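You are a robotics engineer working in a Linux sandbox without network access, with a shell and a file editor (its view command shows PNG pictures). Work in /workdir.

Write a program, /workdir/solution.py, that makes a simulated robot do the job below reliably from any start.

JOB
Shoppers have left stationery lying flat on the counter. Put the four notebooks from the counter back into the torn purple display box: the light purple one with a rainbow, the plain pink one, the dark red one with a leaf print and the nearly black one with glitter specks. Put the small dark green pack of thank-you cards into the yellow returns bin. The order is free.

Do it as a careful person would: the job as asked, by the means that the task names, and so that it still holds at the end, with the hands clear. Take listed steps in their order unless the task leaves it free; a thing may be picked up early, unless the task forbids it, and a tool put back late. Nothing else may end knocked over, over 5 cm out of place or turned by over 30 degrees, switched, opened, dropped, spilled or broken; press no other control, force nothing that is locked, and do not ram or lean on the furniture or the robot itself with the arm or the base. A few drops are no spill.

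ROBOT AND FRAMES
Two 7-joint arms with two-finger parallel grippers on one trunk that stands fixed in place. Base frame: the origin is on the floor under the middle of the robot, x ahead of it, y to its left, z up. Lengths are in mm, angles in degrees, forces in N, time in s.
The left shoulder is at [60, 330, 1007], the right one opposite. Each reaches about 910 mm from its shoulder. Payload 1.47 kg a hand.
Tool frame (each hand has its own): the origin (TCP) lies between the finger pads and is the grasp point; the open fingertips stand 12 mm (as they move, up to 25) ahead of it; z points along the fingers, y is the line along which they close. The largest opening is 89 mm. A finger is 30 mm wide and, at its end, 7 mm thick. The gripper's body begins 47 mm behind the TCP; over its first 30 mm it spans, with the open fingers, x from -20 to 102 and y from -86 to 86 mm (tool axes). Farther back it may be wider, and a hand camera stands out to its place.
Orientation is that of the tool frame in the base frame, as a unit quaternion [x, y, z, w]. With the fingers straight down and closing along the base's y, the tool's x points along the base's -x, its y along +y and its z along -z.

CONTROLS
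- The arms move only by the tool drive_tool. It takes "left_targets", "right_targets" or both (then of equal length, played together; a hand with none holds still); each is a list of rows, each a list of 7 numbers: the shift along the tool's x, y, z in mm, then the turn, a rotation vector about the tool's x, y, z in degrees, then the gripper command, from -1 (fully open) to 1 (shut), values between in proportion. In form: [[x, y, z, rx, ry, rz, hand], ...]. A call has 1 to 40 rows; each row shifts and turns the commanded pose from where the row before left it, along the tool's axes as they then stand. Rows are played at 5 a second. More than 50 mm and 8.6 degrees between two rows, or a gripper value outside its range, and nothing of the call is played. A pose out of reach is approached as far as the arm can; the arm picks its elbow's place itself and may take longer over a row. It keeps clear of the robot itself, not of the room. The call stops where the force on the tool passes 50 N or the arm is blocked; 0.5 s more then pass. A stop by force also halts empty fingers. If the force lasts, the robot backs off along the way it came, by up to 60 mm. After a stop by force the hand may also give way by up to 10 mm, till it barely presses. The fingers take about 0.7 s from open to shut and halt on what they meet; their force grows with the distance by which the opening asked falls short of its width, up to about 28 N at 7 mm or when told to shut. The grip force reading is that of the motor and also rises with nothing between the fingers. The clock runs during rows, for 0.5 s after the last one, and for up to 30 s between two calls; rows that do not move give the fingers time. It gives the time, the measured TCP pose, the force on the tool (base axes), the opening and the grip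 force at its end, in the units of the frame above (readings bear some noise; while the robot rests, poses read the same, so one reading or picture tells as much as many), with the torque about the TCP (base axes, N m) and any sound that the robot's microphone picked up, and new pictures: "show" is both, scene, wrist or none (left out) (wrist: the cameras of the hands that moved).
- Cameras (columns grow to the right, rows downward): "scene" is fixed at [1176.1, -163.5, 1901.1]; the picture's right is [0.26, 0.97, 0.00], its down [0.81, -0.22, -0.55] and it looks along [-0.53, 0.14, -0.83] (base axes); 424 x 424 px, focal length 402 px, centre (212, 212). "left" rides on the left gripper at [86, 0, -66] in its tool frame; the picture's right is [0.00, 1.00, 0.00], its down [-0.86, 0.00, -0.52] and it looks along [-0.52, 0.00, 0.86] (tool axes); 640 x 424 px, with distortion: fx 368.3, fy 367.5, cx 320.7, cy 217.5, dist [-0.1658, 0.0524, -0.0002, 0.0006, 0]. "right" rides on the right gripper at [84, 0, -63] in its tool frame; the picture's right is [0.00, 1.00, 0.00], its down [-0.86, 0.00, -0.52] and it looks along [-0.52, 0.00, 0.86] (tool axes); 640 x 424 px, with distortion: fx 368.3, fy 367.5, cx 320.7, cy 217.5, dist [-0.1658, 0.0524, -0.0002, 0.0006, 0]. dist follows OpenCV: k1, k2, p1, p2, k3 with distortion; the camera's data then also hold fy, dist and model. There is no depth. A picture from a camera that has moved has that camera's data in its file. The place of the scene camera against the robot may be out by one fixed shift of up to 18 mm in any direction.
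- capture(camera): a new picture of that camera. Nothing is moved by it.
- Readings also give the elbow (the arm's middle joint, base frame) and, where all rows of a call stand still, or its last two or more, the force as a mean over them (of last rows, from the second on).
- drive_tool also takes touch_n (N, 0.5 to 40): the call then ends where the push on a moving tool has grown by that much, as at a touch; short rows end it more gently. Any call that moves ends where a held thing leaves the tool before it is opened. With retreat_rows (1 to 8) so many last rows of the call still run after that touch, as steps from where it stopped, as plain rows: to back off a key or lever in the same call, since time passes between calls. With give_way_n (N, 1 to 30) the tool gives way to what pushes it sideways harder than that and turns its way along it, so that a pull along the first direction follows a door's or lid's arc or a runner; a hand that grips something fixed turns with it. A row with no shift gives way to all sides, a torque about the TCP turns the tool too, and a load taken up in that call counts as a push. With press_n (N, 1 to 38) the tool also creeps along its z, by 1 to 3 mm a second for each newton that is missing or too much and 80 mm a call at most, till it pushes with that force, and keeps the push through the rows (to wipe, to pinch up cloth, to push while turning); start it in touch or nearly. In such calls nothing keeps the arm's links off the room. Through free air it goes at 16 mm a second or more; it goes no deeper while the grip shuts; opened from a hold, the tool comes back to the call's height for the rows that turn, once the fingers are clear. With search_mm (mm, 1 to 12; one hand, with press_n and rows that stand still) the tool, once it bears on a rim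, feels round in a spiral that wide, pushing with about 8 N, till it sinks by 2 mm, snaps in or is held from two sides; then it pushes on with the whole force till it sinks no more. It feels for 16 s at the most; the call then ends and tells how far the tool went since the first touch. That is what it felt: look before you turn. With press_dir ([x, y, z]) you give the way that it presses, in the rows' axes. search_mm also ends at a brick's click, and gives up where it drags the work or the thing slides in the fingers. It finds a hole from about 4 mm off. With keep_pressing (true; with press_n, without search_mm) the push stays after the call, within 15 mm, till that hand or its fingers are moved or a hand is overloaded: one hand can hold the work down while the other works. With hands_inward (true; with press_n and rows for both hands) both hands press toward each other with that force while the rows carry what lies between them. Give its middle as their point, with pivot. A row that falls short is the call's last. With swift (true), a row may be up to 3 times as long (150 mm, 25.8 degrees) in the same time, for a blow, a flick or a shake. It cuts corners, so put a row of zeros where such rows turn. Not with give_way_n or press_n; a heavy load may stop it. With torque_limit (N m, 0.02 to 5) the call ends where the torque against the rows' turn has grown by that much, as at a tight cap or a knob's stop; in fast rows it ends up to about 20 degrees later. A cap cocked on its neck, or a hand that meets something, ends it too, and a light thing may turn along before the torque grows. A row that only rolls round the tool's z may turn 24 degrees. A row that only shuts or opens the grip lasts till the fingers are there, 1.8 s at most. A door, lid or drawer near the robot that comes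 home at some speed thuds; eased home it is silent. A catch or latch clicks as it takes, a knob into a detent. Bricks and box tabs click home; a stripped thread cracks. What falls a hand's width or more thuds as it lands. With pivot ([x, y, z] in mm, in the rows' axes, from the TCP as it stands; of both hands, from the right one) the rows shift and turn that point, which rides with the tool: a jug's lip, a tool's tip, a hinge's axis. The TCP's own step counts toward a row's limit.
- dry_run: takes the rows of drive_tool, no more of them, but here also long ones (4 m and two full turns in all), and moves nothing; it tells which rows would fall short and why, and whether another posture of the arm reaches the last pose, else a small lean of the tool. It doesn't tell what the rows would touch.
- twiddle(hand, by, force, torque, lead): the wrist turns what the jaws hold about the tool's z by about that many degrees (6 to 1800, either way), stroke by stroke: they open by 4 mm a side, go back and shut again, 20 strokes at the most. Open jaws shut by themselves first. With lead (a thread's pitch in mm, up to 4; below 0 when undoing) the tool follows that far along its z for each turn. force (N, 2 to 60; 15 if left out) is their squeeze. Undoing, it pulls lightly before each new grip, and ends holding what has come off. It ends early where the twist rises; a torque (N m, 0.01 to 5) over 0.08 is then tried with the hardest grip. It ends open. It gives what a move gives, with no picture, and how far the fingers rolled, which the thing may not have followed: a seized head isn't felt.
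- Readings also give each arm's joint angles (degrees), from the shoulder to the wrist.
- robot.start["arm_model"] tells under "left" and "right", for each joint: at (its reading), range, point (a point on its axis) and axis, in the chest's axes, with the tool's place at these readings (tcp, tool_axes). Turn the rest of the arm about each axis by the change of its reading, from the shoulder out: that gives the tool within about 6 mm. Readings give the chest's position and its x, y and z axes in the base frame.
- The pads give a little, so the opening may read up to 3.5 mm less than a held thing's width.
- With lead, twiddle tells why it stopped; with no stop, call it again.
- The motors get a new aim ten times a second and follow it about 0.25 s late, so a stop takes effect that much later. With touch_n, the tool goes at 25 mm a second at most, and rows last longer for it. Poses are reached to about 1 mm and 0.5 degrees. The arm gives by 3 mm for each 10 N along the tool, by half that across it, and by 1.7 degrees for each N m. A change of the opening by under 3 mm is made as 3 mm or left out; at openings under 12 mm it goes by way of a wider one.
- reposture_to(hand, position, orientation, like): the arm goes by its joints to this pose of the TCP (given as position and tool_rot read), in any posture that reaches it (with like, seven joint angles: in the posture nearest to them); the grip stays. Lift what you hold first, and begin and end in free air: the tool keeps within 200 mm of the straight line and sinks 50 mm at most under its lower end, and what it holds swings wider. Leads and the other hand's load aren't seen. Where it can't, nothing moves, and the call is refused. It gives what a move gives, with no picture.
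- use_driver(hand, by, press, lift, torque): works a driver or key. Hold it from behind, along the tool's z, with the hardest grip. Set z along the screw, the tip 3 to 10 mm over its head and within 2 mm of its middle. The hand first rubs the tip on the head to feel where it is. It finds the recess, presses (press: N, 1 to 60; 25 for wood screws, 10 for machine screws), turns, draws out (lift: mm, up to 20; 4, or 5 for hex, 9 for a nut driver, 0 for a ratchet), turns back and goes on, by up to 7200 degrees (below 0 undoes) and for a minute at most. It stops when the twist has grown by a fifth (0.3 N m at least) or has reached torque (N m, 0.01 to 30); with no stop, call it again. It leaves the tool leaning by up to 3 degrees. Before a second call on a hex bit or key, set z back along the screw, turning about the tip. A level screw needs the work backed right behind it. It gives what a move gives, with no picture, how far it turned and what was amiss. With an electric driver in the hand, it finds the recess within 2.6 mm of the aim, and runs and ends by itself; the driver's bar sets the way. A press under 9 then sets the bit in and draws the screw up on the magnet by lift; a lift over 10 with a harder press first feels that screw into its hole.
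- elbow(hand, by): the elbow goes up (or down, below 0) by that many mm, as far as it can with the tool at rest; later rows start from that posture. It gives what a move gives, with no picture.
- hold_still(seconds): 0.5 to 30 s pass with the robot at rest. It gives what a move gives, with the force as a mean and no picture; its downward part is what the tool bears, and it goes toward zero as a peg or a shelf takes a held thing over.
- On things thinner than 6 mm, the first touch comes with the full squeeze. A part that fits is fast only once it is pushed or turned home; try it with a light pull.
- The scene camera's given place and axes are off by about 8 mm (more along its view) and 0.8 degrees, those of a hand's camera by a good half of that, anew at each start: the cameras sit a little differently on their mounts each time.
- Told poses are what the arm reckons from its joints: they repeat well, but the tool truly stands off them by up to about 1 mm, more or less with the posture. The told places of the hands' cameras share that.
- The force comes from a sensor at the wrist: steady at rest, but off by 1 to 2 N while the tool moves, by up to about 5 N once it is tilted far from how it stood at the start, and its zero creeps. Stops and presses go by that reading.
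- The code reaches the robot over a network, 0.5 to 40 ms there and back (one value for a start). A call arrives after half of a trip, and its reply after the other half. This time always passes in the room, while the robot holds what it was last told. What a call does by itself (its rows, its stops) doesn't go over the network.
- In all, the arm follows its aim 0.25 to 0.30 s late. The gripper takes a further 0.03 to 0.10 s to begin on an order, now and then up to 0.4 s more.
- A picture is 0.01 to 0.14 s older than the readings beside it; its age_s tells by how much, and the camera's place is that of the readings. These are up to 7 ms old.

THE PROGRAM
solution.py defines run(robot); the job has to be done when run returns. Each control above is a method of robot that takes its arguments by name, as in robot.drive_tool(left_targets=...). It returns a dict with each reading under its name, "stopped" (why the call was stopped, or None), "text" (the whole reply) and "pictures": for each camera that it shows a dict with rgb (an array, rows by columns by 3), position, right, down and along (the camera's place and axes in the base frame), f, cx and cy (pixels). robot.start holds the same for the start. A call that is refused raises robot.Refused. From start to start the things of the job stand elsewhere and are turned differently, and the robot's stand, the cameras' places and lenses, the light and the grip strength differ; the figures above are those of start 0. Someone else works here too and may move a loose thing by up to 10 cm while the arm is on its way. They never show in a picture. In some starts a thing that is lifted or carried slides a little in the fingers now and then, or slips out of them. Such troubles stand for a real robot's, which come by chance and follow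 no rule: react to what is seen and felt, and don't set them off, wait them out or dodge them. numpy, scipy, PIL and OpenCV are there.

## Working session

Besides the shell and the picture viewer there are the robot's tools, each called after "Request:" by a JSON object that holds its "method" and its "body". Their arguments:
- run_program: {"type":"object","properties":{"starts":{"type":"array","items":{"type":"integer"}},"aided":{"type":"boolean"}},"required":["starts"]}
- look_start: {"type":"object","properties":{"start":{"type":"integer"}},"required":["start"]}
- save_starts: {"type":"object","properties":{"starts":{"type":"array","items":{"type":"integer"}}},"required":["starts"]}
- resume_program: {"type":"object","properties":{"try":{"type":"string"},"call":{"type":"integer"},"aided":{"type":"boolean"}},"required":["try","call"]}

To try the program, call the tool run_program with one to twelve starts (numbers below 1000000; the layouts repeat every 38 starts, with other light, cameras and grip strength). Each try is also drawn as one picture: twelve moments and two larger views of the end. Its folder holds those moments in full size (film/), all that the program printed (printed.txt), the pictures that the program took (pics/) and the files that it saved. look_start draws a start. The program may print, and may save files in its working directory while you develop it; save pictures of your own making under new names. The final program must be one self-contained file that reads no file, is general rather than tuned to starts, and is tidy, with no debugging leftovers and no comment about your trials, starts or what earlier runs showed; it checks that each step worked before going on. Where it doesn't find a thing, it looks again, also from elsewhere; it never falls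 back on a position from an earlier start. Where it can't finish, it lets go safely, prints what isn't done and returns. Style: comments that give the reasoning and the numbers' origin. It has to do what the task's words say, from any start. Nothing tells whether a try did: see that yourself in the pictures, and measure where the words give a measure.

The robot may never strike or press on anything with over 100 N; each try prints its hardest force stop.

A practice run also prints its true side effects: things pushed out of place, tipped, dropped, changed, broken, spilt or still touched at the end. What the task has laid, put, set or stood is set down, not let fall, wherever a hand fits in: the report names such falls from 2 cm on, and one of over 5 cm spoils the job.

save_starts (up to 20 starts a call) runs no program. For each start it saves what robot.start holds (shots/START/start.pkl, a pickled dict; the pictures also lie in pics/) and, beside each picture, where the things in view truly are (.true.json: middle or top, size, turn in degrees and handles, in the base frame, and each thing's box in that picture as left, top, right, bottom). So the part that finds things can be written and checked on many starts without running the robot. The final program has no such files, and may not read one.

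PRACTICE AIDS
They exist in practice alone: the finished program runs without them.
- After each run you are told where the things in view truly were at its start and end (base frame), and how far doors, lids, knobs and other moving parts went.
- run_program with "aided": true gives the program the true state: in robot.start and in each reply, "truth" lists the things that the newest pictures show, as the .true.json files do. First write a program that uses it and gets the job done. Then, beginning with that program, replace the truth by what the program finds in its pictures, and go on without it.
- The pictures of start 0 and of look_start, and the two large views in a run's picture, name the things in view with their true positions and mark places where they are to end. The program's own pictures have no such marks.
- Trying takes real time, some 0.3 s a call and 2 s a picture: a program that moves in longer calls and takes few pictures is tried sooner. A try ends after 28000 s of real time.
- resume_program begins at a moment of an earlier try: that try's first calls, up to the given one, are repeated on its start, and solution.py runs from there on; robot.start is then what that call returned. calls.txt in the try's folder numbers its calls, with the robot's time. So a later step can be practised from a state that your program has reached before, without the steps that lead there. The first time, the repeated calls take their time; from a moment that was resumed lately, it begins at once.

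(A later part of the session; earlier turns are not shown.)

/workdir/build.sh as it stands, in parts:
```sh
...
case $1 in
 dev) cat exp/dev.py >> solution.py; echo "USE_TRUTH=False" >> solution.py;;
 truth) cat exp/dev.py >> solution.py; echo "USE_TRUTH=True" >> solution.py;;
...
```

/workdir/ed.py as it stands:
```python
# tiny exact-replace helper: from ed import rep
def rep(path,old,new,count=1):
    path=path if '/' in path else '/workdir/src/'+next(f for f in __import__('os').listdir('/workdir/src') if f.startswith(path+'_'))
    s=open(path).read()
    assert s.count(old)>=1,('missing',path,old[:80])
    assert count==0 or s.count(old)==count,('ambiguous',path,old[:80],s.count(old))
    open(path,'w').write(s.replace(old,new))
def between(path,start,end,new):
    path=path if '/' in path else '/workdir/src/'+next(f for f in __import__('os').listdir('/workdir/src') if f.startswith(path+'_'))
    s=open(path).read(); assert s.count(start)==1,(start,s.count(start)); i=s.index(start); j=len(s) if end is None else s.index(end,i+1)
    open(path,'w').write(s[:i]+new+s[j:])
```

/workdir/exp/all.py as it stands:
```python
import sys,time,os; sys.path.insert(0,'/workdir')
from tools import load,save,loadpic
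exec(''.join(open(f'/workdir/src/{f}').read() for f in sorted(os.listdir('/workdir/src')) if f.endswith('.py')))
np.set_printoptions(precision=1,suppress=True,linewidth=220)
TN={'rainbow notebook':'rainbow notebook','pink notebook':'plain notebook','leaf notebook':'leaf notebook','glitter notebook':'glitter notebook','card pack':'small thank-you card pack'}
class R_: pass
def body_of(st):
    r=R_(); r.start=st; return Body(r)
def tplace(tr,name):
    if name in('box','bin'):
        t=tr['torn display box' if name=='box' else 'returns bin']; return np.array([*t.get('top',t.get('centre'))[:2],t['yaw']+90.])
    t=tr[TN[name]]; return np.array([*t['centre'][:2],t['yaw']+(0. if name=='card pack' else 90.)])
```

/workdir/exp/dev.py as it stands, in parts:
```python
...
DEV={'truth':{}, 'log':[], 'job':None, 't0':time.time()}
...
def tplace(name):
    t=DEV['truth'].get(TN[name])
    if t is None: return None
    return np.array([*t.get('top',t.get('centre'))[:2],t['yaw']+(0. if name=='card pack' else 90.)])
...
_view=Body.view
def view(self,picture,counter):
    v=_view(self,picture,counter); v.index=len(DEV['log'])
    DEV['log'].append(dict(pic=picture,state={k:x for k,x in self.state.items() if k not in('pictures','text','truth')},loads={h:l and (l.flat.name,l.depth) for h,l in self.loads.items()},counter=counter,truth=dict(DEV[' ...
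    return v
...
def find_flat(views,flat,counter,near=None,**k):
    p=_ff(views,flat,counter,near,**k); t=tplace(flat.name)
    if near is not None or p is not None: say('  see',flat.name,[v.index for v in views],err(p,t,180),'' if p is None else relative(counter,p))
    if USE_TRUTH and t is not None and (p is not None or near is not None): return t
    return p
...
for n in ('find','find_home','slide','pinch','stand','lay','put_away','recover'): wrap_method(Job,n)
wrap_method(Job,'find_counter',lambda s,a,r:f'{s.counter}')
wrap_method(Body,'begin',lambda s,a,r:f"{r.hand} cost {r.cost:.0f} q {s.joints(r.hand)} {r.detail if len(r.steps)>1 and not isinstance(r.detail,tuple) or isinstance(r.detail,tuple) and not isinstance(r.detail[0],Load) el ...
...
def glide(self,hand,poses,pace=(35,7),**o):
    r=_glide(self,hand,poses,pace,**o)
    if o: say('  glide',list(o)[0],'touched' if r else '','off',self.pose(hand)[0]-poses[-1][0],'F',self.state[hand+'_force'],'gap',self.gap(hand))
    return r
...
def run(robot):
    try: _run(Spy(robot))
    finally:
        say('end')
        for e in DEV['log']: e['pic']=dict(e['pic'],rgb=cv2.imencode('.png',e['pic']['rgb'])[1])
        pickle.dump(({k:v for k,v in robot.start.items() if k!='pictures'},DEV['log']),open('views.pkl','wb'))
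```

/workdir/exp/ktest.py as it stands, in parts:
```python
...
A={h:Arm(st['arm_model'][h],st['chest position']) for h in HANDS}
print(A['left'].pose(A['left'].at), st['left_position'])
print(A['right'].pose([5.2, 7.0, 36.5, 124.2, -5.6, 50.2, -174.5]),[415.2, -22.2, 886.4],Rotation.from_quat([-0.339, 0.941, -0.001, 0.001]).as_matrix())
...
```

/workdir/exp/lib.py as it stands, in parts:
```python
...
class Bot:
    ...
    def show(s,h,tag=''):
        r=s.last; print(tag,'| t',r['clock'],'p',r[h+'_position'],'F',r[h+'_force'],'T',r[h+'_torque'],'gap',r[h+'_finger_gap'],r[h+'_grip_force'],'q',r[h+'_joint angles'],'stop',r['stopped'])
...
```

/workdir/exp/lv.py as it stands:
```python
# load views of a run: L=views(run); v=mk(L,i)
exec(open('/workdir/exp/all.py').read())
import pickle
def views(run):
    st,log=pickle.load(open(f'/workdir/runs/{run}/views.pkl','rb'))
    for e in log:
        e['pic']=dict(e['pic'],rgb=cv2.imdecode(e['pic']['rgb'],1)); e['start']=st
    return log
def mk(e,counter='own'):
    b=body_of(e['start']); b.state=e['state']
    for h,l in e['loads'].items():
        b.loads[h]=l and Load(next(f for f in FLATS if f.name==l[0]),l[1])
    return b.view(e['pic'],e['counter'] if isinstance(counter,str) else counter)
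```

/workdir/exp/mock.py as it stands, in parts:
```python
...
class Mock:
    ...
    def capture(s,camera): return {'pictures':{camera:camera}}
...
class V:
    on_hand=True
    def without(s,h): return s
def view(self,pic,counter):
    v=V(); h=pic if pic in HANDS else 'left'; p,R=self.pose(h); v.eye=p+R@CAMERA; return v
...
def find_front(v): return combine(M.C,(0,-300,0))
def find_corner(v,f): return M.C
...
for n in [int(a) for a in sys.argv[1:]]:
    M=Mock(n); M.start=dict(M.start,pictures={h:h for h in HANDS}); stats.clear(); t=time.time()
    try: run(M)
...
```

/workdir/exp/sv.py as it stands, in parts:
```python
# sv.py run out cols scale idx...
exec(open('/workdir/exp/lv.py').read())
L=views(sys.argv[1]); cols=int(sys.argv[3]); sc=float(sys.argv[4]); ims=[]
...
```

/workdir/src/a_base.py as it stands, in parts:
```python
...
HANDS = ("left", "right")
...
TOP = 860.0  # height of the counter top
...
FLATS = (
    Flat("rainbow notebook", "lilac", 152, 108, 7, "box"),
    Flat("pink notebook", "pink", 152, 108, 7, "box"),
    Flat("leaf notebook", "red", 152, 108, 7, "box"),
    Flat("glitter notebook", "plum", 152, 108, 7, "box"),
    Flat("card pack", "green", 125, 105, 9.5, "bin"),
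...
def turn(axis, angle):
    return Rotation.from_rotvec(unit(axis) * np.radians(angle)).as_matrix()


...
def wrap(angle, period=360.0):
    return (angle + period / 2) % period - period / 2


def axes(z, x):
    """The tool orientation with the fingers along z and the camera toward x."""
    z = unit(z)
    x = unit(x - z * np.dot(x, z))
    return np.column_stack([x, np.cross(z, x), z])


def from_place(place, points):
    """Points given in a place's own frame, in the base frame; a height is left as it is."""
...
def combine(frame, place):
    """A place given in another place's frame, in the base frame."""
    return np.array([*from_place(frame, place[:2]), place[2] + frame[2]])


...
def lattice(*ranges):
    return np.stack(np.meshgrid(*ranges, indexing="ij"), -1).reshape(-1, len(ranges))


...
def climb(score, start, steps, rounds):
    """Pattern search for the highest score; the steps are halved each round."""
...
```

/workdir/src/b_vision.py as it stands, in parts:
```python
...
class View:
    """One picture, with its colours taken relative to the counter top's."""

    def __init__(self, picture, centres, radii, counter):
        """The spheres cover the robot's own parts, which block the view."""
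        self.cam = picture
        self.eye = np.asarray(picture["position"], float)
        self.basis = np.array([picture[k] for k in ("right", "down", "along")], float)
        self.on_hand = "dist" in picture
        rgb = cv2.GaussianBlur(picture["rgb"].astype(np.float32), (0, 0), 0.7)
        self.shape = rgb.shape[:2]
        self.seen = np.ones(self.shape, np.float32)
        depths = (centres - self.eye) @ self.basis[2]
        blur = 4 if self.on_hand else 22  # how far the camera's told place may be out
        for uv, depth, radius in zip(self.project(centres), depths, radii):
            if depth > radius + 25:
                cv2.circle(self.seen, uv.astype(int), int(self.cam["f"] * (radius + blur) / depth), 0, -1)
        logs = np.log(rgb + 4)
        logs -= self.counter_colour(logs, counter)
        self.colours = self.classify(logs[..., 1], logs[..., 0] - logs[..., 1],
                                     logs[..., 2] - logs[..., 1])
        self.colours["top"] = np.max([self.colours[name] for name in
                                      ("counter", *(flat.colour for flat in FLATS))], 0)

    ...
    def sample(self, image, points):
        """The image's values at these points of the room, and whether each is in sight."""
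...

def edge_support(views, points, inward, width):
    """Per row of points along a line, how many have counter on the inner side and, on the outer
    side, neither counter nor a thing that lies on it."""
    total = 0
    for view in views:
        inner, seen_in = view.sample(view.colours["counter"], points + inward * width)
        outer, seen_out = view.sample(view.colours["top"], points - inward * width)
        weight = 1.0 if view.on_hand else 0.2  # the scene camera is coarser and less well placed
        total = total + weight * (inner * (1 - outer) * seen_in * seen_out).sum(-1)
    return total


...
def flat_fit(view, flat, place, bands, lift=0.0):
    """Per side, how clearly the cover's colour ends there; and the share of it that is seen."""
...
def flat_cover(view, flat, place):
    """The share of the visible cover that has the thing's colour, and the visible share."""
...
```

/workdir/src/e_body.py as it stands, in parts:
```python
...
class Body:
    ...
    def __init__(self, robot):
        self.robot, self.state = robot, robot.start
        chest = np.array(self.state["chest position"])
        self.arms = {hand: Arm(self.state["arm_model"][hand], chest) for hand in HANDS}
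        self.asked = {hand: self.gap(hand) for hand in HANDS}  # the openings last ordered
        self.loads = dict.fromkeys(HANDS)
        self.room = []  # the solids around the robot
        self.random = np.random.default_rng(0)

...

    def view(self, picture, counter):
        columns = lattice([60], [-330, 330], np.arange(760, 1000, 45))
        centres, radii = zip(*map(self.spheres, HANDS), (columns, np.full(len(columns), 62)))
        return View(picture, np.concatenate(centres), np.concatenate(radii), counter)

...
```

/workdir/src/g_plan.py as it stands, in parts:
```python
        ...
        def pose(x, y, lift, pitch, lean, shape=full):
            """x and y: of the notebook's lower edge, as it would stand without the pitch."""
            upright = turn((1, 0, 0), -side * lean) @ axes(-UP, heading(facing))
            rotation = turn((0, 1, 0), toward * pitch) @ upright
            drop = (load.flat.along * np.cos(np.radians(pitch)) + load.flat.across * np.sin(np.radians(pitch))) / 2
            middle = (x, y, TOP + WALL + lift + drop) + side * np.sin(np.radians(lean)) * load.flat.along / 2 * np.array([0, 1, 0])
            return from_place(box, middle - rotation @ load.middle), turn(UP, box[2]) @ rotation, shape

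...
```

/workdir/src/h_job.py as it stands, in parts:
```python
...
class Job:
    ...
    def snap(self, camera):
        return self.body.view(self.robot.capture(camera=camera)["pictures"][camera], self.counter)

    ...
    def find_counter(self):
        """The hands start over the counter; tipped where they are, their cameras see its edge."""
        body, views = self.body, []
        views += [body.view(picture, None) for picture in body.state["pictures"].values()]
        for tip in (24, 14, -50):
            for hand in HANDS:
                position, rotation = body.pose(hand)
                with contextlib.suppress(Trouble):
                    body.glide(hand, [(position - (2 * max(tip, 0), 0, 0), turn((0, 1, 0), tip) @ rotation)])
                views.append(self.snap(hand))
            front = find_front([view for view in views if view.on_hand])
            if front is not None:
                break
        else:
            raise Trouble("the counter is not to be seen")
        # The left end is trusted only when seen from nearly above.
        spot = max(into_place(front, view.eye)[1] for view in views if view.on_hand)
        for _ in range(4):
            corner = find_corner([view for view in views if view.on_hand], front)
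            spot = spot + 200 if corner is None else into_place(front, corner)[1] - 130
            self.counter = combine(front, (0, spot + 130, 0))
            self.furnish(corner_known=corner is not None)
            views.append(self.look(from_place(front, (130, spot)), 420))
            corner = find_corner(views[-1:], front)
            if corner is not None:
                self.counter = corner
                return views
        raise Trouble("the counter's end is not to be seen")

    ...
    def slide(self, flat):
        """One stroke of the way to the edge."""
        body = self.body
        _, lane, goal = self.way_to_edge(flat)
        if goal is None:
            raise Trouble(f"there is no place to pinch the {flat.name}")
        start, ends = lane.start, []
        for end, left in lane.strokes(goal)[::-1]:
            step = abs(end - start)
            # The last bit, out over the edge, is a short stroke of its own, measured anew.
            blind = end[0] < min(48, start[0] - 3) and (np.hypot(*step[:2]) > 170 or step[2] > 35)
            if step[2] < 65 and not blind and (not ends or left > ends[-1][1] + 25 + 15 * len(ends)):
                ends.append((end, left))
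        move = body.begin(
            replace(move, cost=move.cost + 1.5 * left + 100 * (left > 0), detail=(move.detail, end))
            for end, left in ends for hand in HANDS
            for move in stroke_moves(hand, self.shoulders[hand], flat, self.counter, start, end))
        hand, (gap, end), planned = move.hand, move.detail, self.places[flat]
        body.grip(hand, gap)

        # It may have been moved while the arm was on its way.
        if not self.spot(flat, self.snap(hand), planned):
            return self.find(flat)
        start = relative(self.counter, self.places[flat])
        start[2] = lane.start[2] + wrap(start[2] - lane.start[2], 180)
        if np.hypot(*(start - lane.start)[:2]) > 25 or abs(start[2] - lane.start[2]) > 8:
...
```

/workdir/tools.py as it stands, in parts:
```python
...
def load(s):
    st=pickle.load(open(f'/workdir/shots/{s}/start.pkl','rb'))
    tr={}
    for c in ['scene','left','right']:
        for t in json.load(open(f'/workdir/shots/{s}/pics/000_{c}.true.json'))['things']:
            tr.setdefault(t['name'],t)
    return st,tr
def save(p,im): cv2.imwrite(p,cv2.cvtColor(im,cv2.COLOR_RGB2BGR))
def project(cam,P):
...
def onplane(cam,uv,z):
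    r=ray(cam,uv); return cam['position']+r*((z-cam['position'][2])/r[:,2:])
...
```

Request:
{"method": "run_program", "body": {"starts": [9], "aided": true}}

```text
start 9: the program ran to its end; ended at 63 s after 48 calls; force stops 0; side effects: none; picture: runs/011_start9/film.png
truly, at the start (base frame, mm): rainbow notebook middle [372.0, 198.0, 863.0], turned 171.0 degrees; torn display box top [661.0, 260.0, 863.0], turned -90.0 degrees; plain notebook middle [370.0, 420.0, 863.0], turned -12.0 degrees; leaf notebook middle [553.0, -23.0, 863.0], turned 77.0 degrees; glitter notebook middle [374.0, -179.0, 863.0], turned 13.0 degrees; small thank-you card pack middle [557.0, -434.0, 865.0], turned 114.0 degrees; returns bin middle [758.0, 15.0, 902.0], turned 92.0 degrees; torn box flap middle [555.0, 252.0, 870.0], turned to -0.0 degrees (shut 88.0, open 0.0)
truly, at the end (base frame, mm): rainbow notebook middle [372.0, 198.0, 863.0], turned 171.0 degrees; torn display box top [661.0, 260.0, 863.0], turned -90.0 degrees; plain notebook middle [370.0, 420.0, 863.0], turned -12.0 degrees; leaf notebook middle [553.0, -23.0, 863.0], turned 77.0 degrees; glitter notebook middle [411.0, -178.0, 863.0], turned 32.0 degrees; small thank-you card pack middle [557.0, -434.0, 865.0], turned 114.0 degrees; returns bin middle [758.0, 15.0, 902.0], turned 92.0 degrees
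truly, parts that move: torn box flap turns from 88 (shut) to 0 (open) degrees: -0 at the start, -0 to -0 on the way, -0 at the end; top stock chest drawer slides from 0 (shut) to 615 (open) mm: 0 at the start, 0 to 0 on the way, 0 at the end; price checker switch turns from -12 (shut) to 12 (open) degrees: 12 at the start, 12 to 12 on the way, 12 at the end; void key slides from 0 (shut) to 3 (open) mm: -0 at the start, -0 to -0 on the way, -0 at the end; clear key slides from 0 (shut) to 3 (open) mm: -0 at the start, -0 to -0 on the way, -0 at the end; left counter cupboard door turns from 0 (shut) to 108 (open) degrees: 0 at the start, 0 to 0 on the way, 0 at the end; print key slides from 0 (shut) to 3 (open) mm: -0 at the start, -0 to -0 on the way, -0 at the end; label printer lid turns from 0 (shut) to 110 (open) degrees: -0 at the start, -0 to -0 on the way, -0 at the end
5.   2.1 -0.6] [ 54.3 -57.3  76.9]
[17|18]   see leaf notebook [0, 1, 2, 3, 4, 5, 6, 7] err [-1.5  0.9  0.4] [ 236.8 -503.1  166.9]
[17|18]   see glitter notebook [0, 1, 2, 3, 4, 5, 6, 7] err [-6.2 -0.1 -0.3] [  51.6 -658.5  102.2]
[17|18]   see card pack [0, 1, 2, 3, 4, 5, 6, 7] err [ 0.6 -3.4  0.6] [ 239.1 -918.5  114. ]
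[19|20]   begin -> left cost 0 q [ 66.4  29.5 -10.8  64.6   5.1  86.  -20.5] 84
[21|22]   see glitter notebook [8] err [-1.2 -7.3 -0.7] [  56.6 -665.7  101.8]
[21|22]   edge 3.5
[26|25]   glide touch_n touched off [-0.1  0.4 10.2] F [0.2, 0.1, 0.6] gap 84.0
[27|26]   glide press_n  off [ 0.2 -1.2  1. ] F [-0.9, 1.4, 8.6] gap 81.6
[27|26] COP [-34.1   0. ] roll 0 [0.11, 0.23, 0.0] [-0.  -0.1 -0. ]
[31|31]   glide press_n  off [ 0.6  0.6 -0.7] F [-0.7, 0.8, 7.7] gap 84.8
[31|31] COP end [5.9 0.1]
[34|34]   see glitter notebook [9] err [ 3.8 -6.3  0.1] [  95.1 -661.1  140.6]
[34|34]   edge 4.0
[34|34] RESULT 7 0 45 got 38.8 [  91.1 -661.1  140.6]
[35|35]   begin -> left cost 0 q [ 61.1  39.8 -13.2  48.3   8.5  92.6  12.4] 84
[35|35]   see glitter notebook [10] err [ 3.1 -6.4 -0.2] [  90.4 -661.2  140.3]
[35|35]   edge -0.5
[41|39]   glide touch_n touched off [ 0.4  0.2 10.2] F [-0.5, 0.6, 1.0] gap 83.6
[42|40]   glide press_n  off [ 0.5 -0.3 -0.4] F [-1.9, 2.7, 6.3] gap 84.4
[42|40] COP [4.  0.1] roll 0 [0.0, 0.01, 0.01] [-0.  0.  0.]
[46|44]   glide press_n  off [ 2.2  0.2 -0.8] F [1.3, 1.0, 6.6] gap 84.8
[46|44] COP end [ 8.8 -0.8]
[49|47]   see glitter notebook [11] err [-1.5 -7.1 -0.4] [  84.3 -663.9  123.1]
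[49|47]   edge -4.0
[49|47] RESULT 7 0 -45 got -17.2 [  88.3 -663.9  123.1]
[51|49]   begin -> left cost 0 q [58.3 39.  -4.8 49.   3.  92.  -1.9] 84
[51|49]   see glitter notebook [12] err [ 1.7 -7.2 -0.4] [  91.5 -663.9  123.1]
[51|49]   edge 2.5
[56|52]   glide touch_n touched off [-0.4  0.6 10.2] F [0.3, 0.0, 1.0] gap 83.6
[58|54]   glide press_n  off [ 2.2 -1.   0.3] F [0.0, 1.7, 11.6] gap 82.4
[58|54] COP [8.1 0. ] roll 0 [0.23, 0.01, -0.01] [ 0. -0. -0.]
[58|55]   STOP drive_tool stopped in row 3 (left hand): the held thing left the tool; the commanded pose is now the measured one
stopped in row 3 (left hand): the held thing left the tool; the commanded pose is now the measured one
Not done: the rainbow notebook is not in the box.
Not done: the pink notebook is not in the box.
Not done: the leaf notebook is not in the box.
Not done: the glitter notebook is not in the box.
Not done: the card pack is not in the bin.
[63|58] end
```

```bash
cd /workdir && grep -E "COP|RESULT|STOP|hop|REFU|begin|press_n" $(ls -d runs/* | tail -1)/printed.txt | cut -c1-150
```

```text
[9|7]   begin -> left cost 0 q [ 54.5 -33.5 -63.4  95.4   1.3  97.1 -82.9] 
[14|13]   begin -> left cost 0 q [ 55.8  -7.3 -45.2 102.9  -8.1  51.4   5.4] 
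[17|17]   begin -> left cost 0 q [ 40.1  33.2 -28.2  54.4  19.2  64.6  -7.8] 
[19|20]   begin -> left cost 0 q [ 66.4  29.5 -10.8  64.6   5.1  86.  -20.5] 84
[27|26]   glide press_n  off [ 0.2 -1.2  1. ] F [-0.9, 1.4, 8.6] gap 81.6
[27|26] COP [-34.1   0. ] roll 0 [0.11, 0.23, 0.0] [-0.  -0.1 -0. ]
[31|31]   glide press_n  off [ 0.6  0.6 -0.7] F [-0.7, 0.8, 7.7] gap 84.8
[31|31] COP end [5.9 0.1]
[34|34] RESULT 7 0 45 got 38.8 [  91.1 -661.1  140.6]
[35|35]   begin -> left cost 0 q [ 61.1  39.8 -13.2  48.3   8.5  92.6  12.4] 84
[42|40]   glide press_n  off [ 0.5 -0.3 -0.4] F [-1.9, 2.7, 6.3] gap 84.4
[42|40] COP [4.  0.1] roll 0 [0.0, 0.01, 0.01] [-0.  0.  0.]
[46|44]   glide press_n  off [ 2.2  0.2 -0.8] F [1.3, 1.0, 6.6] gap 84.8
[46|44] COP end [ 8.8 -0.8]
[49|47] RESULT 7 0 -45 got -17.2 [  88.3 -663.9  123.1]
[51|49]   begin -> left cost 0 q [58.3 39.  -4.8 49.   3.  92.  -1.9] 84
[58|54]   glide press_n  off [ 2.2 -1.   0.3] F [0.0, 1.7, 11.6] gap 82.4
[58|54] COP [8.1 0. ] roll 0 [0.23, 0.01, -0.01] [ 0. -0. -0.]
[58|55]   STOP drive_tool stopped in row 3 (left hand): the held thing left the tool; the commanded pose is now the measured one
```

```bash
cd /workdir && export OMP_NUM_THREADS=1; cat > tmp/t.py <<'E'
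exec(open('/workdir/exp/all.py').read())
ims=[]
for n,h in ((0,'left'),(9,'left'),(9,'right'),(3,'right'),(12,'left'),(20,'right')):
    st,tr=load(n); c=st['pictures'][h]; im=c['rgb'][250:]; im=(255*(im/255.)**0.6).astype(np.uint8); ims.append(im)
    R=Rotation.from_quat(st[h+'_tool_rot']).as_matrix()
    print(n,h,R.T@(np.array(c['position'])-st[h+'_position']),np.round(R.T@c['along'],3).tolist(),c['f'],c['cx'],c['cy'],c['dist'][:2])
save('tmp/a.png',np.vstack([np.hstack(ims[i:i+2]) for i in (0,2,4)]))
E
python3 tmp/t.py
```

```text
0 left [ 86.1   0.5 -65.5] [-0.518, 0.002, 0.856] 368.3 320.7 217.5 [-0.2  0.1]
9 left [ 86.7  -0.3 -65.4] [-0.518, -0.002, 0.855] 368.3 320.7 217.5 [-0.2  0.1]
9 right [ 88.1   0.2 -66.6] [-0.518, -0.001, 0.856] 368.3 320.7 217.5 [-0.2  0.1]
3 right [ 87.2  -1.1 -66.4] [-0.518, 0.002, 0.856] 368.3 320.7 217.5 [-0.2  0.1]
12 left [ 86.6  -0.6 -65.4] [-0.518, -0.001, 0.856] 368.3 320.7 217.5 [-0.2  0.1]
20 right [ 87.4  -2.  -66.8] [-0.518, 0.002, 0.855] 368.3 320.7 217.5 [-0.2  0.1]
```

View /workdir/tmp/a.png

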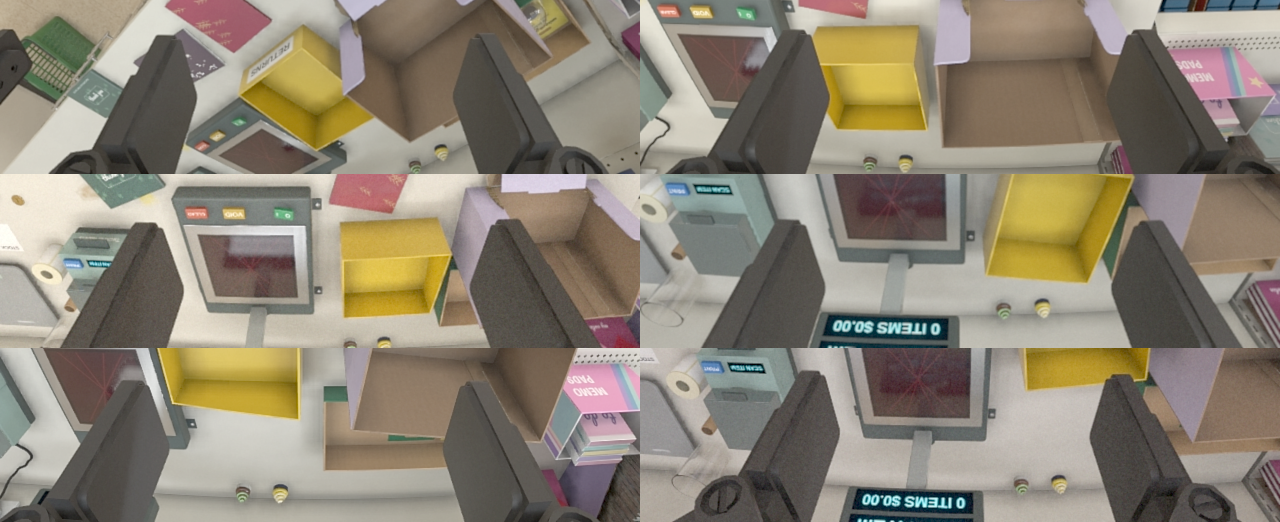

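```bash
cd /workdir && export OMP_NUM_THREADS=1; cat > tmp/t.py <<'E'
exec(open('/workdir/exp/lv.py').read())
L=views('010_start9')
sel=[e for e in L if 'dist' in e['pic'] and e['state']['left_finger_gap']>88 and np.linalg.norm(np.array(e['pic']['position'])-e['state']['left_position'])<130]
print(len(sel),sorted({e['state']['left_finger_gap'] for e in sel}))
im=np.percentile([e['pic']['rgb'] for e in sel[:14]],85,axis=0)
im=(255*(im/255.)**0.6).astype(np.uint8)
out=[]
for x0 in (20,420):
    c=cv2.resize(im[264:424,x0:x0+220],None,fx=3,fy=3,interpolation=cv2.INTER_CUBIC)
    for x in range(x0,x0+220,20): cv2.line(c,((x-x0)*3+1,0),((x-x0)*3+1,8),(255,0,0)); cv2.putText(c,str(x),((x-x0)*3,20),0,0.35,(255,0,0)); c[::12,(x-x0)*3+1]=(255,0,0)
    for y in range(280,424,20): cv2.putText(c,str(y),(0,(y-264)*3),0,0.35,(255,0,0)); c[(y-264)*3+1,::12]=(255,0,0)
    out.append(c)
save('tmp/a.png',np.hstack(out))
E
python3 tmp/t.py
```

```text
66 [88.8]
```

View /workdir/tmp/a.png

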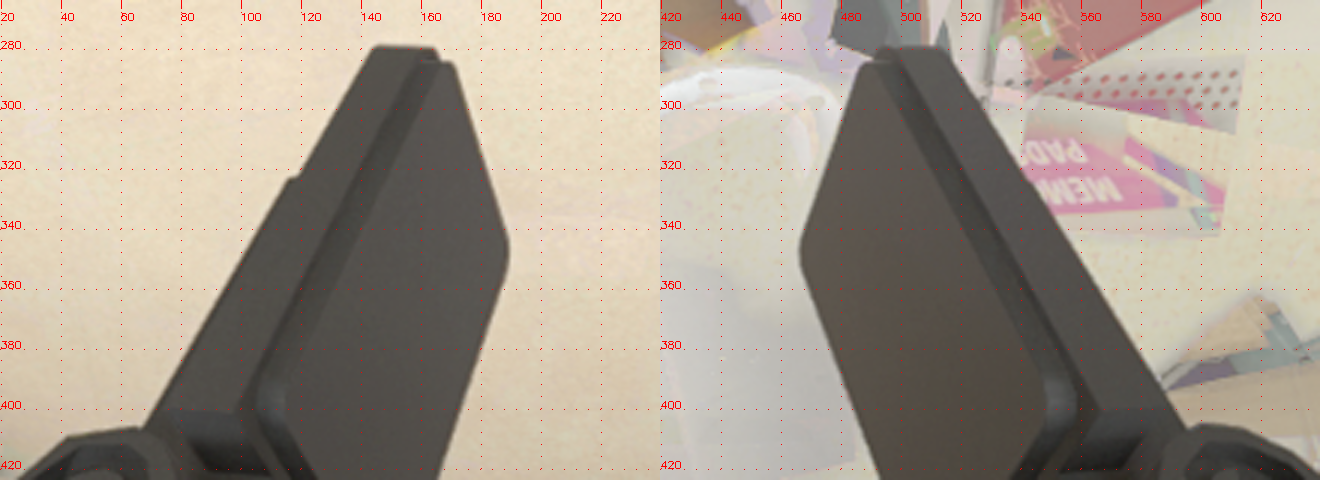

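```bash
cd /workdir && export OMP_NUM_THREADS=1; cat > exp/fing.py <<'E'
exec(open('/workdir/exp/all.py').read())
from tools import project as proj
def segs(m):
    xa,zt,xb,yo,yo2,zt2,xf,xo=m
    return np.array([[(xa,44.4,zt),(xb,44.4,zt)],[(xf,44.4,zt-5),(xf,44.4,zt-21)],[(xo,46.8,zt2),(xo,yo-1,zt2)],[(xo,yo,zt2-15),(xo,yo,zt2-1.5)],[(xo,yo2,-24),(xo,yo2,-6)]])
def pts(m):
    s=segs(m); t=np.linspace(0,1,10)[None,:,None]
    p=s[:,:1]*(1-t)+s[:,1:]*t
    return np.stack([p,p*(1,-1,1)])  # side,seg,t,3
class Pic:
    def __init__(s,st,h):
        c=st['pictures'][h]; s.c=c; R=Rotation.from_quat(st[h+'_tool_rot']).as_matrix(); s.R=R; s.p=np.array(st[h+'_position'])
        s.eye=R.T@(np.array(c['position'])-s.p); s.basis=np.array([c[k] for k in('right','down','along')])@R
        s.im=np.log(cv2.GaussianBlur(c['rgb'].astype(np.float32).max(2),(0,0),0.7)+4)
    def cam(s,e):
        B=Rotation.from_rotvec(e[3:],degrees=True).as_matrix()@s.basis
        return dict(s.c,position=s.eye+e[:3]@s.basis,right=B[0],down=B[1],along=B[2])
    def score(s,e,P,bands):
        uv=proj(s.cam(e),P); d=uv[:,:,-1:]-uv[:,:,:1]; d/=np.linalg.norm(d,axis=-1,keepdims=True)
        n=np.stack([d[...,1],-d[...,0]],-1)*np.array([-1,1])[:,None,None,None]
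        q=(uv+np.outer((1,-1),bands)[:,:,None,None,None,None]*n).astype(np.float32)
        v=cv2.remap(s.im,q.reshape(-1,10,2),None,cv2.INTER_LINEAR,borderMode=cv2.BORDER_REPLICATE).reshape(2,-1)
        return np.tanh((v[0]-v[1])/1.2).mean()
    def fit(s,P):
        pri=lambda e:0.004*np.sum((e/(3,3,3,.35,.35,.35))**2)
        st=lattice(np.arange(-9,10,1.5),np.arange(-9,10,1.5),[-4,0,4],[0],[0],[0])
        e=max(st,key=lambda e:s.score(e,P,(3,7))-pri(e))
        e,_=climb(lambda e:s.score(e,P,(2,4))-pri(e),e,(.8,.8,2,.2,.2,.4),2)
        s.e,sc=climb(lambda e:s.score(e,P,(1,2))-pri(e),e,(.3,.3,.8,.1,.1,.2),3); return sc
if __name__=='__main__':
    pics=[Pic(load(n)[0],h) for n in range(40) for h in HANDS]
    m=np.array([12,11,-12,52,52.7,12,-15,15.])
    for it in range(3):
        sc=np.array([p.fit(pts(m)) for p in pics]); E=np.array([p.e for p in pics])
        print('score',sc.mean().round(3),np.sort(sc)[:6].round(2).tolist(),'mean',E.mean(0).round(2).tolist(),'std',E.std(0).round(2).tolist())
        mean=E.mean(0); good=[p for p,s in zip(pics,sc) if s>np.median(sc)]
        for bands in ((2,4),(1,2)):
            m,_=climb(lambda m:np.mean([p.score(p.e-mean,pts(np.r_[12,m[1],-12,m[3:]]),bands) for p in good]),m,[.5]*8,3)
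        print(m.round(2).tolist())
    import pickle; pickle.dump((m,[p.e for p in pics]),open('tmp/fing.pkl','wb'))
    ims=[]
    for i in list(np.argsort(sc)[:4])+[0,19]:
        p=pics[i]; im=(255*(p.c['rgb']/255.)**0.6).astype(np.uint8)
        for uv in proj(p.cam(p.e),pts(m)).reshape(-1,2): cv2.circle(im,np.round(uv).astype(int),1,(255,0,0),-1)
        ims.append(im[250:])
    save('tmp/a.png',np.vstack([np.hstack(ims[i:i+2]) for i in (0,2,4)]))
E
time python3 exp/fing.py
```

```text
score 0.331 [0.13, 0.15, 0.18, 0.22, 0.22, 0.22] mean [0.13, 0.79, 0.74, -0.08, 0.1, 0.02] std [2.96, 2.93, 3.77, 0.15, 0.14, 0.18]
[12.0, 10.5, -12.0, 52.12, 53.08, 12.5, -13.5, 15.5]
score 0.352 [0.15, 0.19, 0.21, 0.22, 0.23, 0.24] mean [0.13, -0.08, 0.23, -0.04, 0.1, -0.01] std [2.96, 2.96, 3.67, 0.14, 0.16, 0.2]
[12.0, 10.25, -12.0, 52.12, 53.08, 12.25, -13.5, 15.5]
score 0.35 [0.15, 0.2, 0.2, 0.22, 0.23, 0.23] mean [0.13, 0.04, 0.07, -0.05, 0.11, -0.02] std [2.94, 2.91, 3.65, 0.14, 0.15, 0.21]
[12.0, 10.12, -12.0, 52.12, 53.08, 12.25, -13.5, 15.5]
real	0m18.148s
user	0m17.631s
sys	0m0.259s
```

View /workdir/tmp/a.png

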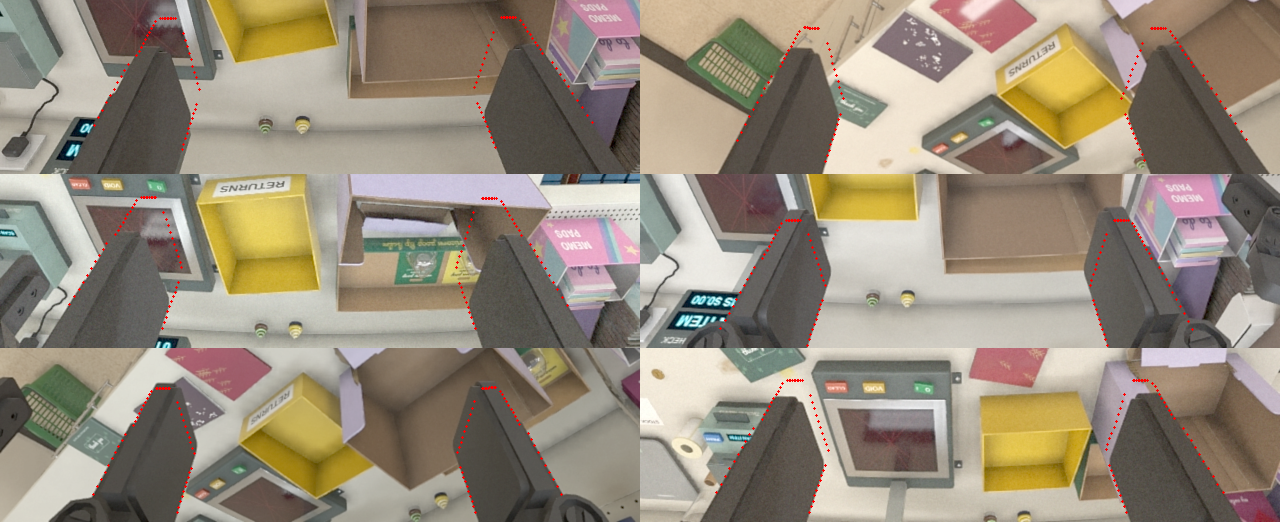

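```bash
cd /workdir && export OMP_NUM_THREADS=1; sed -i 's/\[(xo,46.8,zt2),(xo,yo-1,zt2)\]/[(xo,yo-1,zt2),(xo,46.8,zt2)]/; s/np.arange(-9,10,1.5),np.arange(-9,10,1.5),\[-4,0,4\]/np.arange(-12,13,1.5),np.arange(-12,13,1.5),[-8,-4,0,4,8]/; s/0.004\*np.sum/0.002*np.sum/' exp/fing.py; time python3 exp/fing.py
```

```text
score 0.431 [0.17, 0.24, 0.29, 0.29, 0.3, 0.31] mean [0.1, 0.11, 1.43, -0.05, 0.13, 0.04] std [3.02, 2.84, 5.2, 0.21, 0.16, 0.25]
[12.0, 10.5, -12.0, 52.5, 53.45, 11.25, -13.5, 15.0]
score 0.49 [0.2, 0.28, 0.28, 0.34, 0.35, 0.37] mean [0.09, -0.09, 0.08, 0.03, 0.12, 0.06] std [2.99, 2.89, 5.26, 0.16, 0.17, 0.25]
[12.0, 10.5, -12.0, 52.5, 53.45, 11.12, -13.5, 15.0]
score 0.491 [0.19, 0.28, 0.29, 0.34, 0.35, 0.37] mean [0.09, 0.03, -0.02, -0.0, 0.11, 0.04] std [2.99, 2.92, 5.26, 0.17, 0.17, 0.25]
[12.0, 10.5, -12.0, 52.5, 53.45, 11.25, -13.5, 15.0]
real	0m33.528s
user	0m33.340s
sys	0m0.110s
```

View /workdir/tmp/a.png

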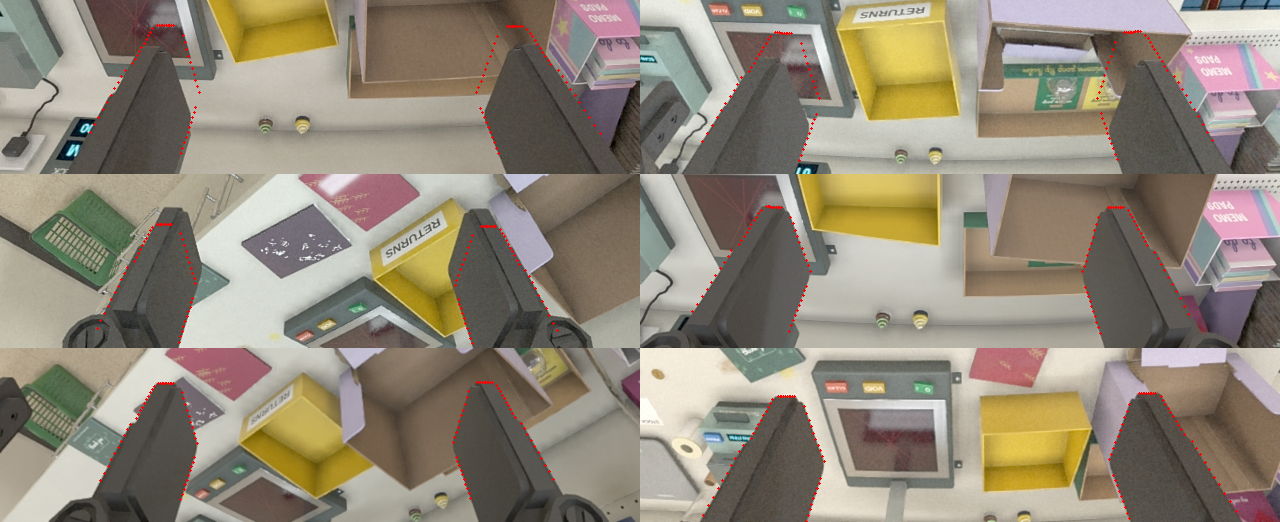

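```bash
cd /workdir && export OMP_NUM_THREADS=1; python3 - <<'E'
from ed import *
between('exp/fing.py','    def fit(s,P)',"if __name__",'''    def fit(s,P):
        pri=lambda e:0.002*np.sum((e/(3,3,5.5,.35,.35,.35))**2)
        res=[]
        for z in np.arange(-18,19,4.5):
            st=lattice(np.arange(-12,13,2.),np.arange(-12,13,2.),[z],[0],[0],[0])
            e=max(st,key=lambda e:s.score(e,P,(3,7)))
            res.append(climb(lambda e:s.score(e,P,(2,4))-pri(e),e,(.8,.8,2,.2,.2,.4),2))
        e=max(res,key=lambda r:r[1])[0]
        s.e,sc=climb(lambda e:s.score(e,P,(1,2))-pri(e),e,(.3,.3,.8,.1,.1,.2),3); return sc
''')
rep('exp/fing.py','m=np.array([12,11,-12,52,52.7,12,-15,15.])','m=np.array([12.0, 10.5, -12.0, 52.5, 53.45, 11.25, -13.5, 15.0])')
rep('exp/fing.py','range(3)','range(2)')
E
time python3 exp/fing.py; cat > tmp/t.py <<'E'
__name__='x'
exec(open('/workdir/exp/fing.py').read())
import pickle
m,E=pickle.load(open('tmp/fing.pkl','rb')); i=0; R0=[];R1=[]
for n in range(38):
    st,tr=load(n); b=body_of(st); box=tplace(tr,'box'); yaw=np.round(wrap(box[2],180)/45)*45
    C=combine((box[0],box[1],yaw),(-346,220,0))
    for h in HANDS:
        p=Pic(st,h); c=p.cam(E[i]); i+=1
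        fixed=dict(c,position=p.p+p.R@c['position'],right=p.R@c['right'],down=p.R@c['down'],along=p.R@c['along'])
        v0,v1=b.view(p.c,C),b.view(fixed,C)
        for f in FLATS:
            t=tplace(tr,f.name)
            if flat_cover(v1,f,t)[1]<0.9: continue
            a,c=find_flat([v0],f,C,t,30),find_flat([v1],f,C,t,30)
            if a is not None and c is not None: R0.append([*(a-t)[:2],wrap(a[2]-t[2],180)]); R1.append([*(c-t)[:2],wrap(c[2]-t[2],180)])
for R in (np.array(R0),np.array(R1)): print(len(R),'mean',R.mean(0),'std',R.std(0),'max',abs(R).max(0),'p90',np.percentile(np.hypot(*R[:,:2].T),[50,90]))
E
python3 tmp/t.py
```

```text
score 0.501 [0.3, 0.31, 0.34, 0.35, 0.39, 0.39] mean [0.07, -0.14, 0.17, 0.03, 0.1, 0.04] std [2.92, 2.78, 5.82, 0.18, 0.16, 0.24]
[12.0, 10.38, -12.0, 52.5, 53.45, 11.12, -13.5, 15.0]
score 0.5 [0.31, 0.31, 0.34, 0.35, 0.39, 0.4] mean [0.1, -0.11, 0.11, 0.04, 0.12, 0.04] std [2.94, 2.81, 5.82, 0.2, 0.17, 0.25]
[12.0, 10.38, -12.0, 52.5, 53.45, 11.0, -13.5, 15.0]
256 mean [-1.7  0.3 -0.1] std [4.9 5.2 0.5] max [28.3 20.   3.6] p90 [ 5.5 11.1]
256 mean [-1.3 -1.  -0.1] std [4.2 3.3 0.5] max [27.5 13.6  2.9] p90 [3.8 7.8]
real	0m27.834s
user	0m27.661s
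sys	0m0.136s
```

View /workdir/tmp/a.png

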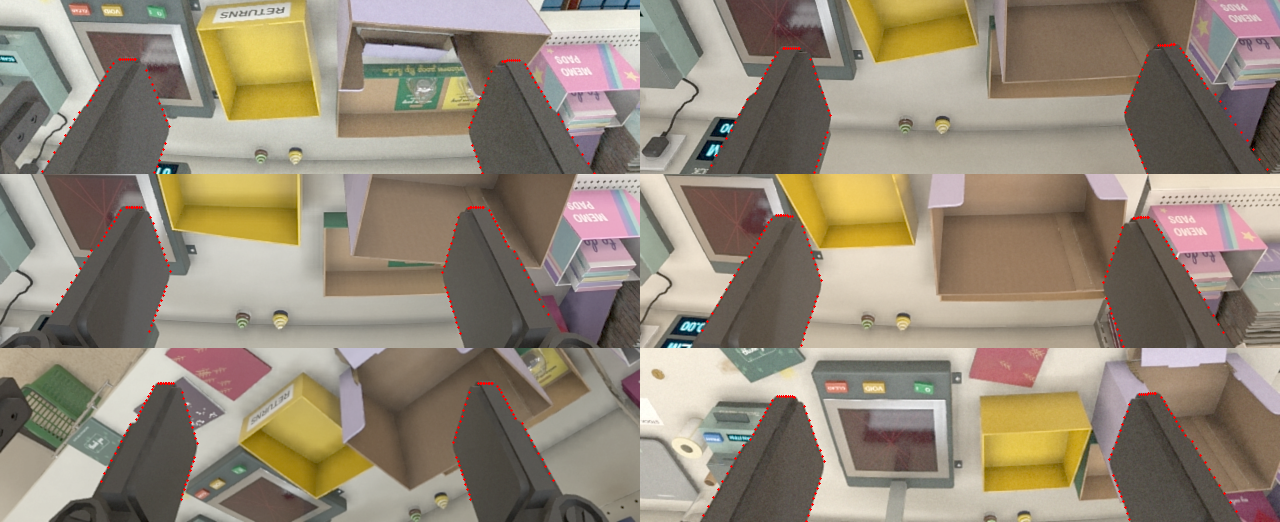

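```bash
cd /workdir && export OMP_NUM_THREADS=1; cat > tmp/t.py <<'E'
__name__='x'
exec(open('/workdir/exp/fing.py').read())
import pickle
m,E=pickle.load(open('tmp/fing.pkl','rb')); P=pts(m); data=[]; i=0
for n in range(38):
    st,tr=load(n); b=body_of(st); box=tplace(tr,'box'); yaw=np.round(wrap(box[2],180)/45)*45
    C=combine((box[0],box[1],yaw),(-346,220,0))
    for h in HANDS:
        p=Pic(st,h); p.e=E[i]; i+=1; v=b.view(p.c,C); obs=[]
        for f in FLATS:
            t=tplace(tr,f.name)
            if flat_cover(v,f,t)[1]<0.9: continue
            a=find_flat([v],f,C,t,30)
            if a is not None and flat_fit(v,f,a,(3,5))[0].min()>0.6:
                c=lattice([-f.length/2,f.length/2],[-f.width/2,f.width/2],[TOP+f.thick])
                if abs(wrap(a[2]-t[2]))>90: a[2]+=180
                obs.append((v.project(from_place(a,c)),from_place(t,c)))
        data.append((p,obs))
from tools import onplane
def ev(name,fe):
    R=[];Es=[]
    for p,obs in data:
        e=fe(p); Es.append(e); c=p.cam(e); cam=dict(c,position=p.p+p.R@c['position'],right=p.R@c['right'],down=p.R@c['down'],along=p.R@c['along'])
        for uv,X in obs: R.append((onplane(cam,uv,X[0,2])-X).mean(0)[:2])
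    R=np.array(R); print(name,len(R),'mean',R.mean(0),'std',R.std(0),'p50/90/max',np.percentile(np.hypot(*R.T),[50,90,100]),np.mean(Es,0).round(2).tolist(),np.std(Es,0).round(2).tolist())
ev('none',lambda p:np.zeros(6)); ev('now',lambda p:p.e)
from scipy.optimize import minimize
def fit(p,w,bands=(1,2)):
    S=np.array((3,3,5.5,.35,.35,.35))
    r=minimize(lambda x:-p.score(x*S,P,bands)+np.sum(w*x*x),p.e/S,method='Powell',options=dict(xtol=1e-2,ftol=1e-4,maxiter=6)); return r.x*S
def fit3(p):
    return np.r_[climb(lambda e:p.score(np.r_[e,0,0,0],P,(1,2)),p.e[:3],(1,1,1),4)[0],0,0,0]
ev('trans',fit3)
ev('w.002',lambda p:fit(p,0.002)); ev('w.0005',lambda p:fit(p,0.0005))
# best possible per camera, for the size of the rotation error
E
python3 tmp/t.py
```

```text
none 148 mean [-1.9 -0.6] std [4.4 4.5] p50/90/max [ 5.1  9.9 20.7] [0.0, 0.0, 0.0, 0.0, 0.0, 0.0] [0.0, 0.0, 0.0, 0.0, 0.0, 0.0]
now 148 mean [-1.4 -1.4] std [3.7 3.1] p50/90/max [ 4.1  7.4 17.2] [0.18, 0.01, 0.27, 0.04, 0.12, 0.04] [3.0, 2.76, 5.87, 0.2, 0.17, 0.26]
trans 148 mean [-1.7 -0.2] std [3.4 3.3] p50/90/max [ 4.   6.9 15.7] [-0.03, 0.14, 0.16, 0.0, 0.0, 0.0] [3.07, 2.79, 5.85, 0.0, 0.0, 0.0]
w.002 148 mean [-1.4 -1.3] std [3.6 3.1] p50/90/max [ 4.   7.5 17.1] [0.16, 0.08, 0.21, 0.03, 0.11, 0.03] [2.97, 2.7, 5.89, 0.2, 0.17, 0.26]
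w.0005 148 mean [-1.3 -1.2] std [3.7 3.1] p50/90/max [ 4.   7.5 16.7] [0.14, 0.04, 0.22, 0.05, 0.11, 0.04] [2.95, 2.61, 5.9, 0.28, 0.2, 0.28]
```

```bash
cd /workdir && export OMP_NUM_THREADS=1; python3 - <<'E'
from ed import *
rep('b','''    def __init__(self, picture, centres, radii, counter):
        """The spheres cover the robot's own parts, which block the view."""
        self.cam = picture
        self.eye = np.asarray(picture["position"], float)
        self.basis = np.array([picture[k] for k in ("right", "down", "along")], float)
''','''    def __init__(self, picture, mount, centres, radii, counter):
        """mount: how far the camera sits from its told place, along the picture's axes. The
        spheres cover the robot's own parts, which block the view."""
        self.cam = picture
        self.basis = np.array([picture[k] for k in ("right", "down", "along")], float)
        self.eye = picture["position"] + mount @ self.basis
''')
rep('b','''        self.colours["top"] =''','''        self.light = np.log(rgb.max(2) + 4)
        self.colours["top"] =''')
rep('b','''def edge_support(views''','''# The outline of an open finger as its own camera sees it: straight pieces in the tool's frame,
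# up the back, over the tip and down the pad. Fitted to pictures.
FINGER_OUTLINE = np.array([[(15, 53.5, -24), (15, 53.5, -6)], [(15, 52.5, -4), (15, 52.5, 9.5)],
                           [(15, 51.5, 11), (15, 46.8, 11)], [(12, 44.4, 10.4), (-12, 44.4, 10.4)],
                           [(-13.5, 44.4, 5.4), (-13.5, 44.4, -10.6)]])


def find_mount(shots):
    """How far a hand's camera sits from its told place, going by where its black fingers show.
    shots: views with the fingers fully open, each with the tool's position and rotation."""
    def contrast(shifts, width):
        total = 0
        for (view, position, rotation), side in itertools.product(shots, (1, -1)):
            pieces = position + FINGER_OUTLINE * (1, side, 1) @ rotation.T
            points = np.linspace(pieces[:, 0], pieces[:, 1], 10)
            out = np.cross(points - view.eye, pieces[:, 1] - pieces[:, 0]) * side
            out *= width / np.linalg.norm(out, axis=-1, keepdims=True)
            points = points - (shifts @ view.basis)[:, None, None]
            step = view.sample(view.light, points + out)[0] - view.sample(view.light, points - out)[0]
            total = total + np.tanh(step).mean((1, 2))
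        return total

    best = np.zeros(3)
    for reach, width in (((12, 12, 22), 1.8), ((2.4, 2.4, 6), 0.7), ((0.6, 0.6, 1.5), 0.4)):
        shifts = best + lattice(*[np.linspace(-r, r, 15) for r in reach])
        best = shifts[np.argmax(contrast(shifts, width) + contrast(shifts, width / 2))]
    return best


def edge_support(views''')
rep('e','''        self.room = []  # the solids''','''        self.mounts = dict.fromkeys(("scene", *HANDS), np.zeros(3))  # see View
        self.room = []  # the solids''')
rep('e','''    def view(self, picture, counter):
''','''    def view(self, camera, picture, counter):
''')
rep('e','return View(picture, np.concatenate(centres), np.concatenate(radii), counter)','return View(picture, self.mounts[camera], np.concatenate(centres), np.concatenate(radii), counter)')
rep('h','self.body.view(self.robot.capture(camera=camera)["pictures"][camera], self.counter)','self.body.view(camera, self.robot.capture(camera=camera)["pictures"][camera], self.counter)')
between('h','''        body, views = self.body, []''','''            front = find_front(''','''        body = self.body
        views = [body.view("scene", body.state["pictures"]["scene"], None)]
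        shots = {hand: [(body.view(hand, body.state["pictures"][hand], None), *body.pose(hand))]
                 for hand in HANDS}
        for tip in (24, 14, -50):
            for hand in HANDS:
                position, rotation = body.pose(hand)
                with contextlib.suppress(Trouble):
                    body.glide(hand, [(position - (2 * max(tip, 0), 0, 0), turn((0, 1, 0), tip) @ rotation)])
                shots[hand].append((self.snap(hand), *body.pose(hand)))
                shift = find_mount(shots[hand])
                body.mounts[hand] = body.mounts[hand] + shift
                for view, _, _ in shots[hand]:
                    view.eye = view.eye + shift @ view.basis
            views[1:] = [shot[0] for hand in HANDS for shot in shots[hand]]
''')
rep('h','front = find_front([view for view in views if view.on_hand])','front = find_front(views[1:])')
rep('h','for view in views if view.on_hand)\n','for view in views[1:])\n')
rep('h','find_corner([view for view in views if view.on_hand], front)','find_corner(views[1:], front)')
# dev hooks
rep('exp/dev.py','def view(self,picture,counter):\n    v=_view(self,picture,counter)','def view(self,camera,picture,counter):\n    v=_view(self,camera,picture,counter)')
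rep('exp/dev.py','dict(pic=picture,','dict(pic=picture,camera=camera,')
rep('exp/dev.py',"f'{s.counter}')","f'{s.counter} mounts {s.body.mounts[\"left\"]} {s.body.mounts[\"right\"]}')")
rep('exp/dev.py',"if k!='pictures'},DEV['log'])","if k!='pictures'}|{'mounts':DEV['job'].body.mounts},DEV['log'])")
rep('exp/lv.py',"b.state=e['state']","b.state=e['state']; b.mounts=e['start']['mounts']")
rep('exp/lv.py',"b.view(e['pic']","b.view(e['camera'],e['pic']")
rep('exp/mock.py','def view(self,pic,counter):','def find_mount(s): return np.zeros(3)\ndef view(self,cam,pic,counter):')
rep('exp/mock.py','    on_hand=True\n','    on_hand=True; basis=np.eye(3)\n')
rep('exp/mock.py','pictures={h:h for h in HANDS}','pictures={h:h for h in HANDS+("scene",)}')
E
cat > tmp/t.py <<'E'
exec(open('/workdir/exp/all.py').read())
import pickle
m,E=pickle.load(open('tmp/fing.pkl','rb')); D=[]; t=time.time()
for n in range(40):
    st,tr=load(n); b=body_of(st)
    for h in HANDS: D.append(find_mount([(b.view(h,st['pictures'][h],None),*b.pose(h))]))
D=np.array(D); d=D-np.array(E)[:,:3]; print(time.time()-t,D.mean(0),D.std(0),d.std(0),np.sort(abs(d).max(1))[-6:])
E
python3 tmp/t.py
```

```text
26.768815517425537 [-0.1  0.1 -0.1] [3.  2.8 5.6] [0.3 0.7 1.1] [0.8 0.9 0.9 1.  1.2 9.5]
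```

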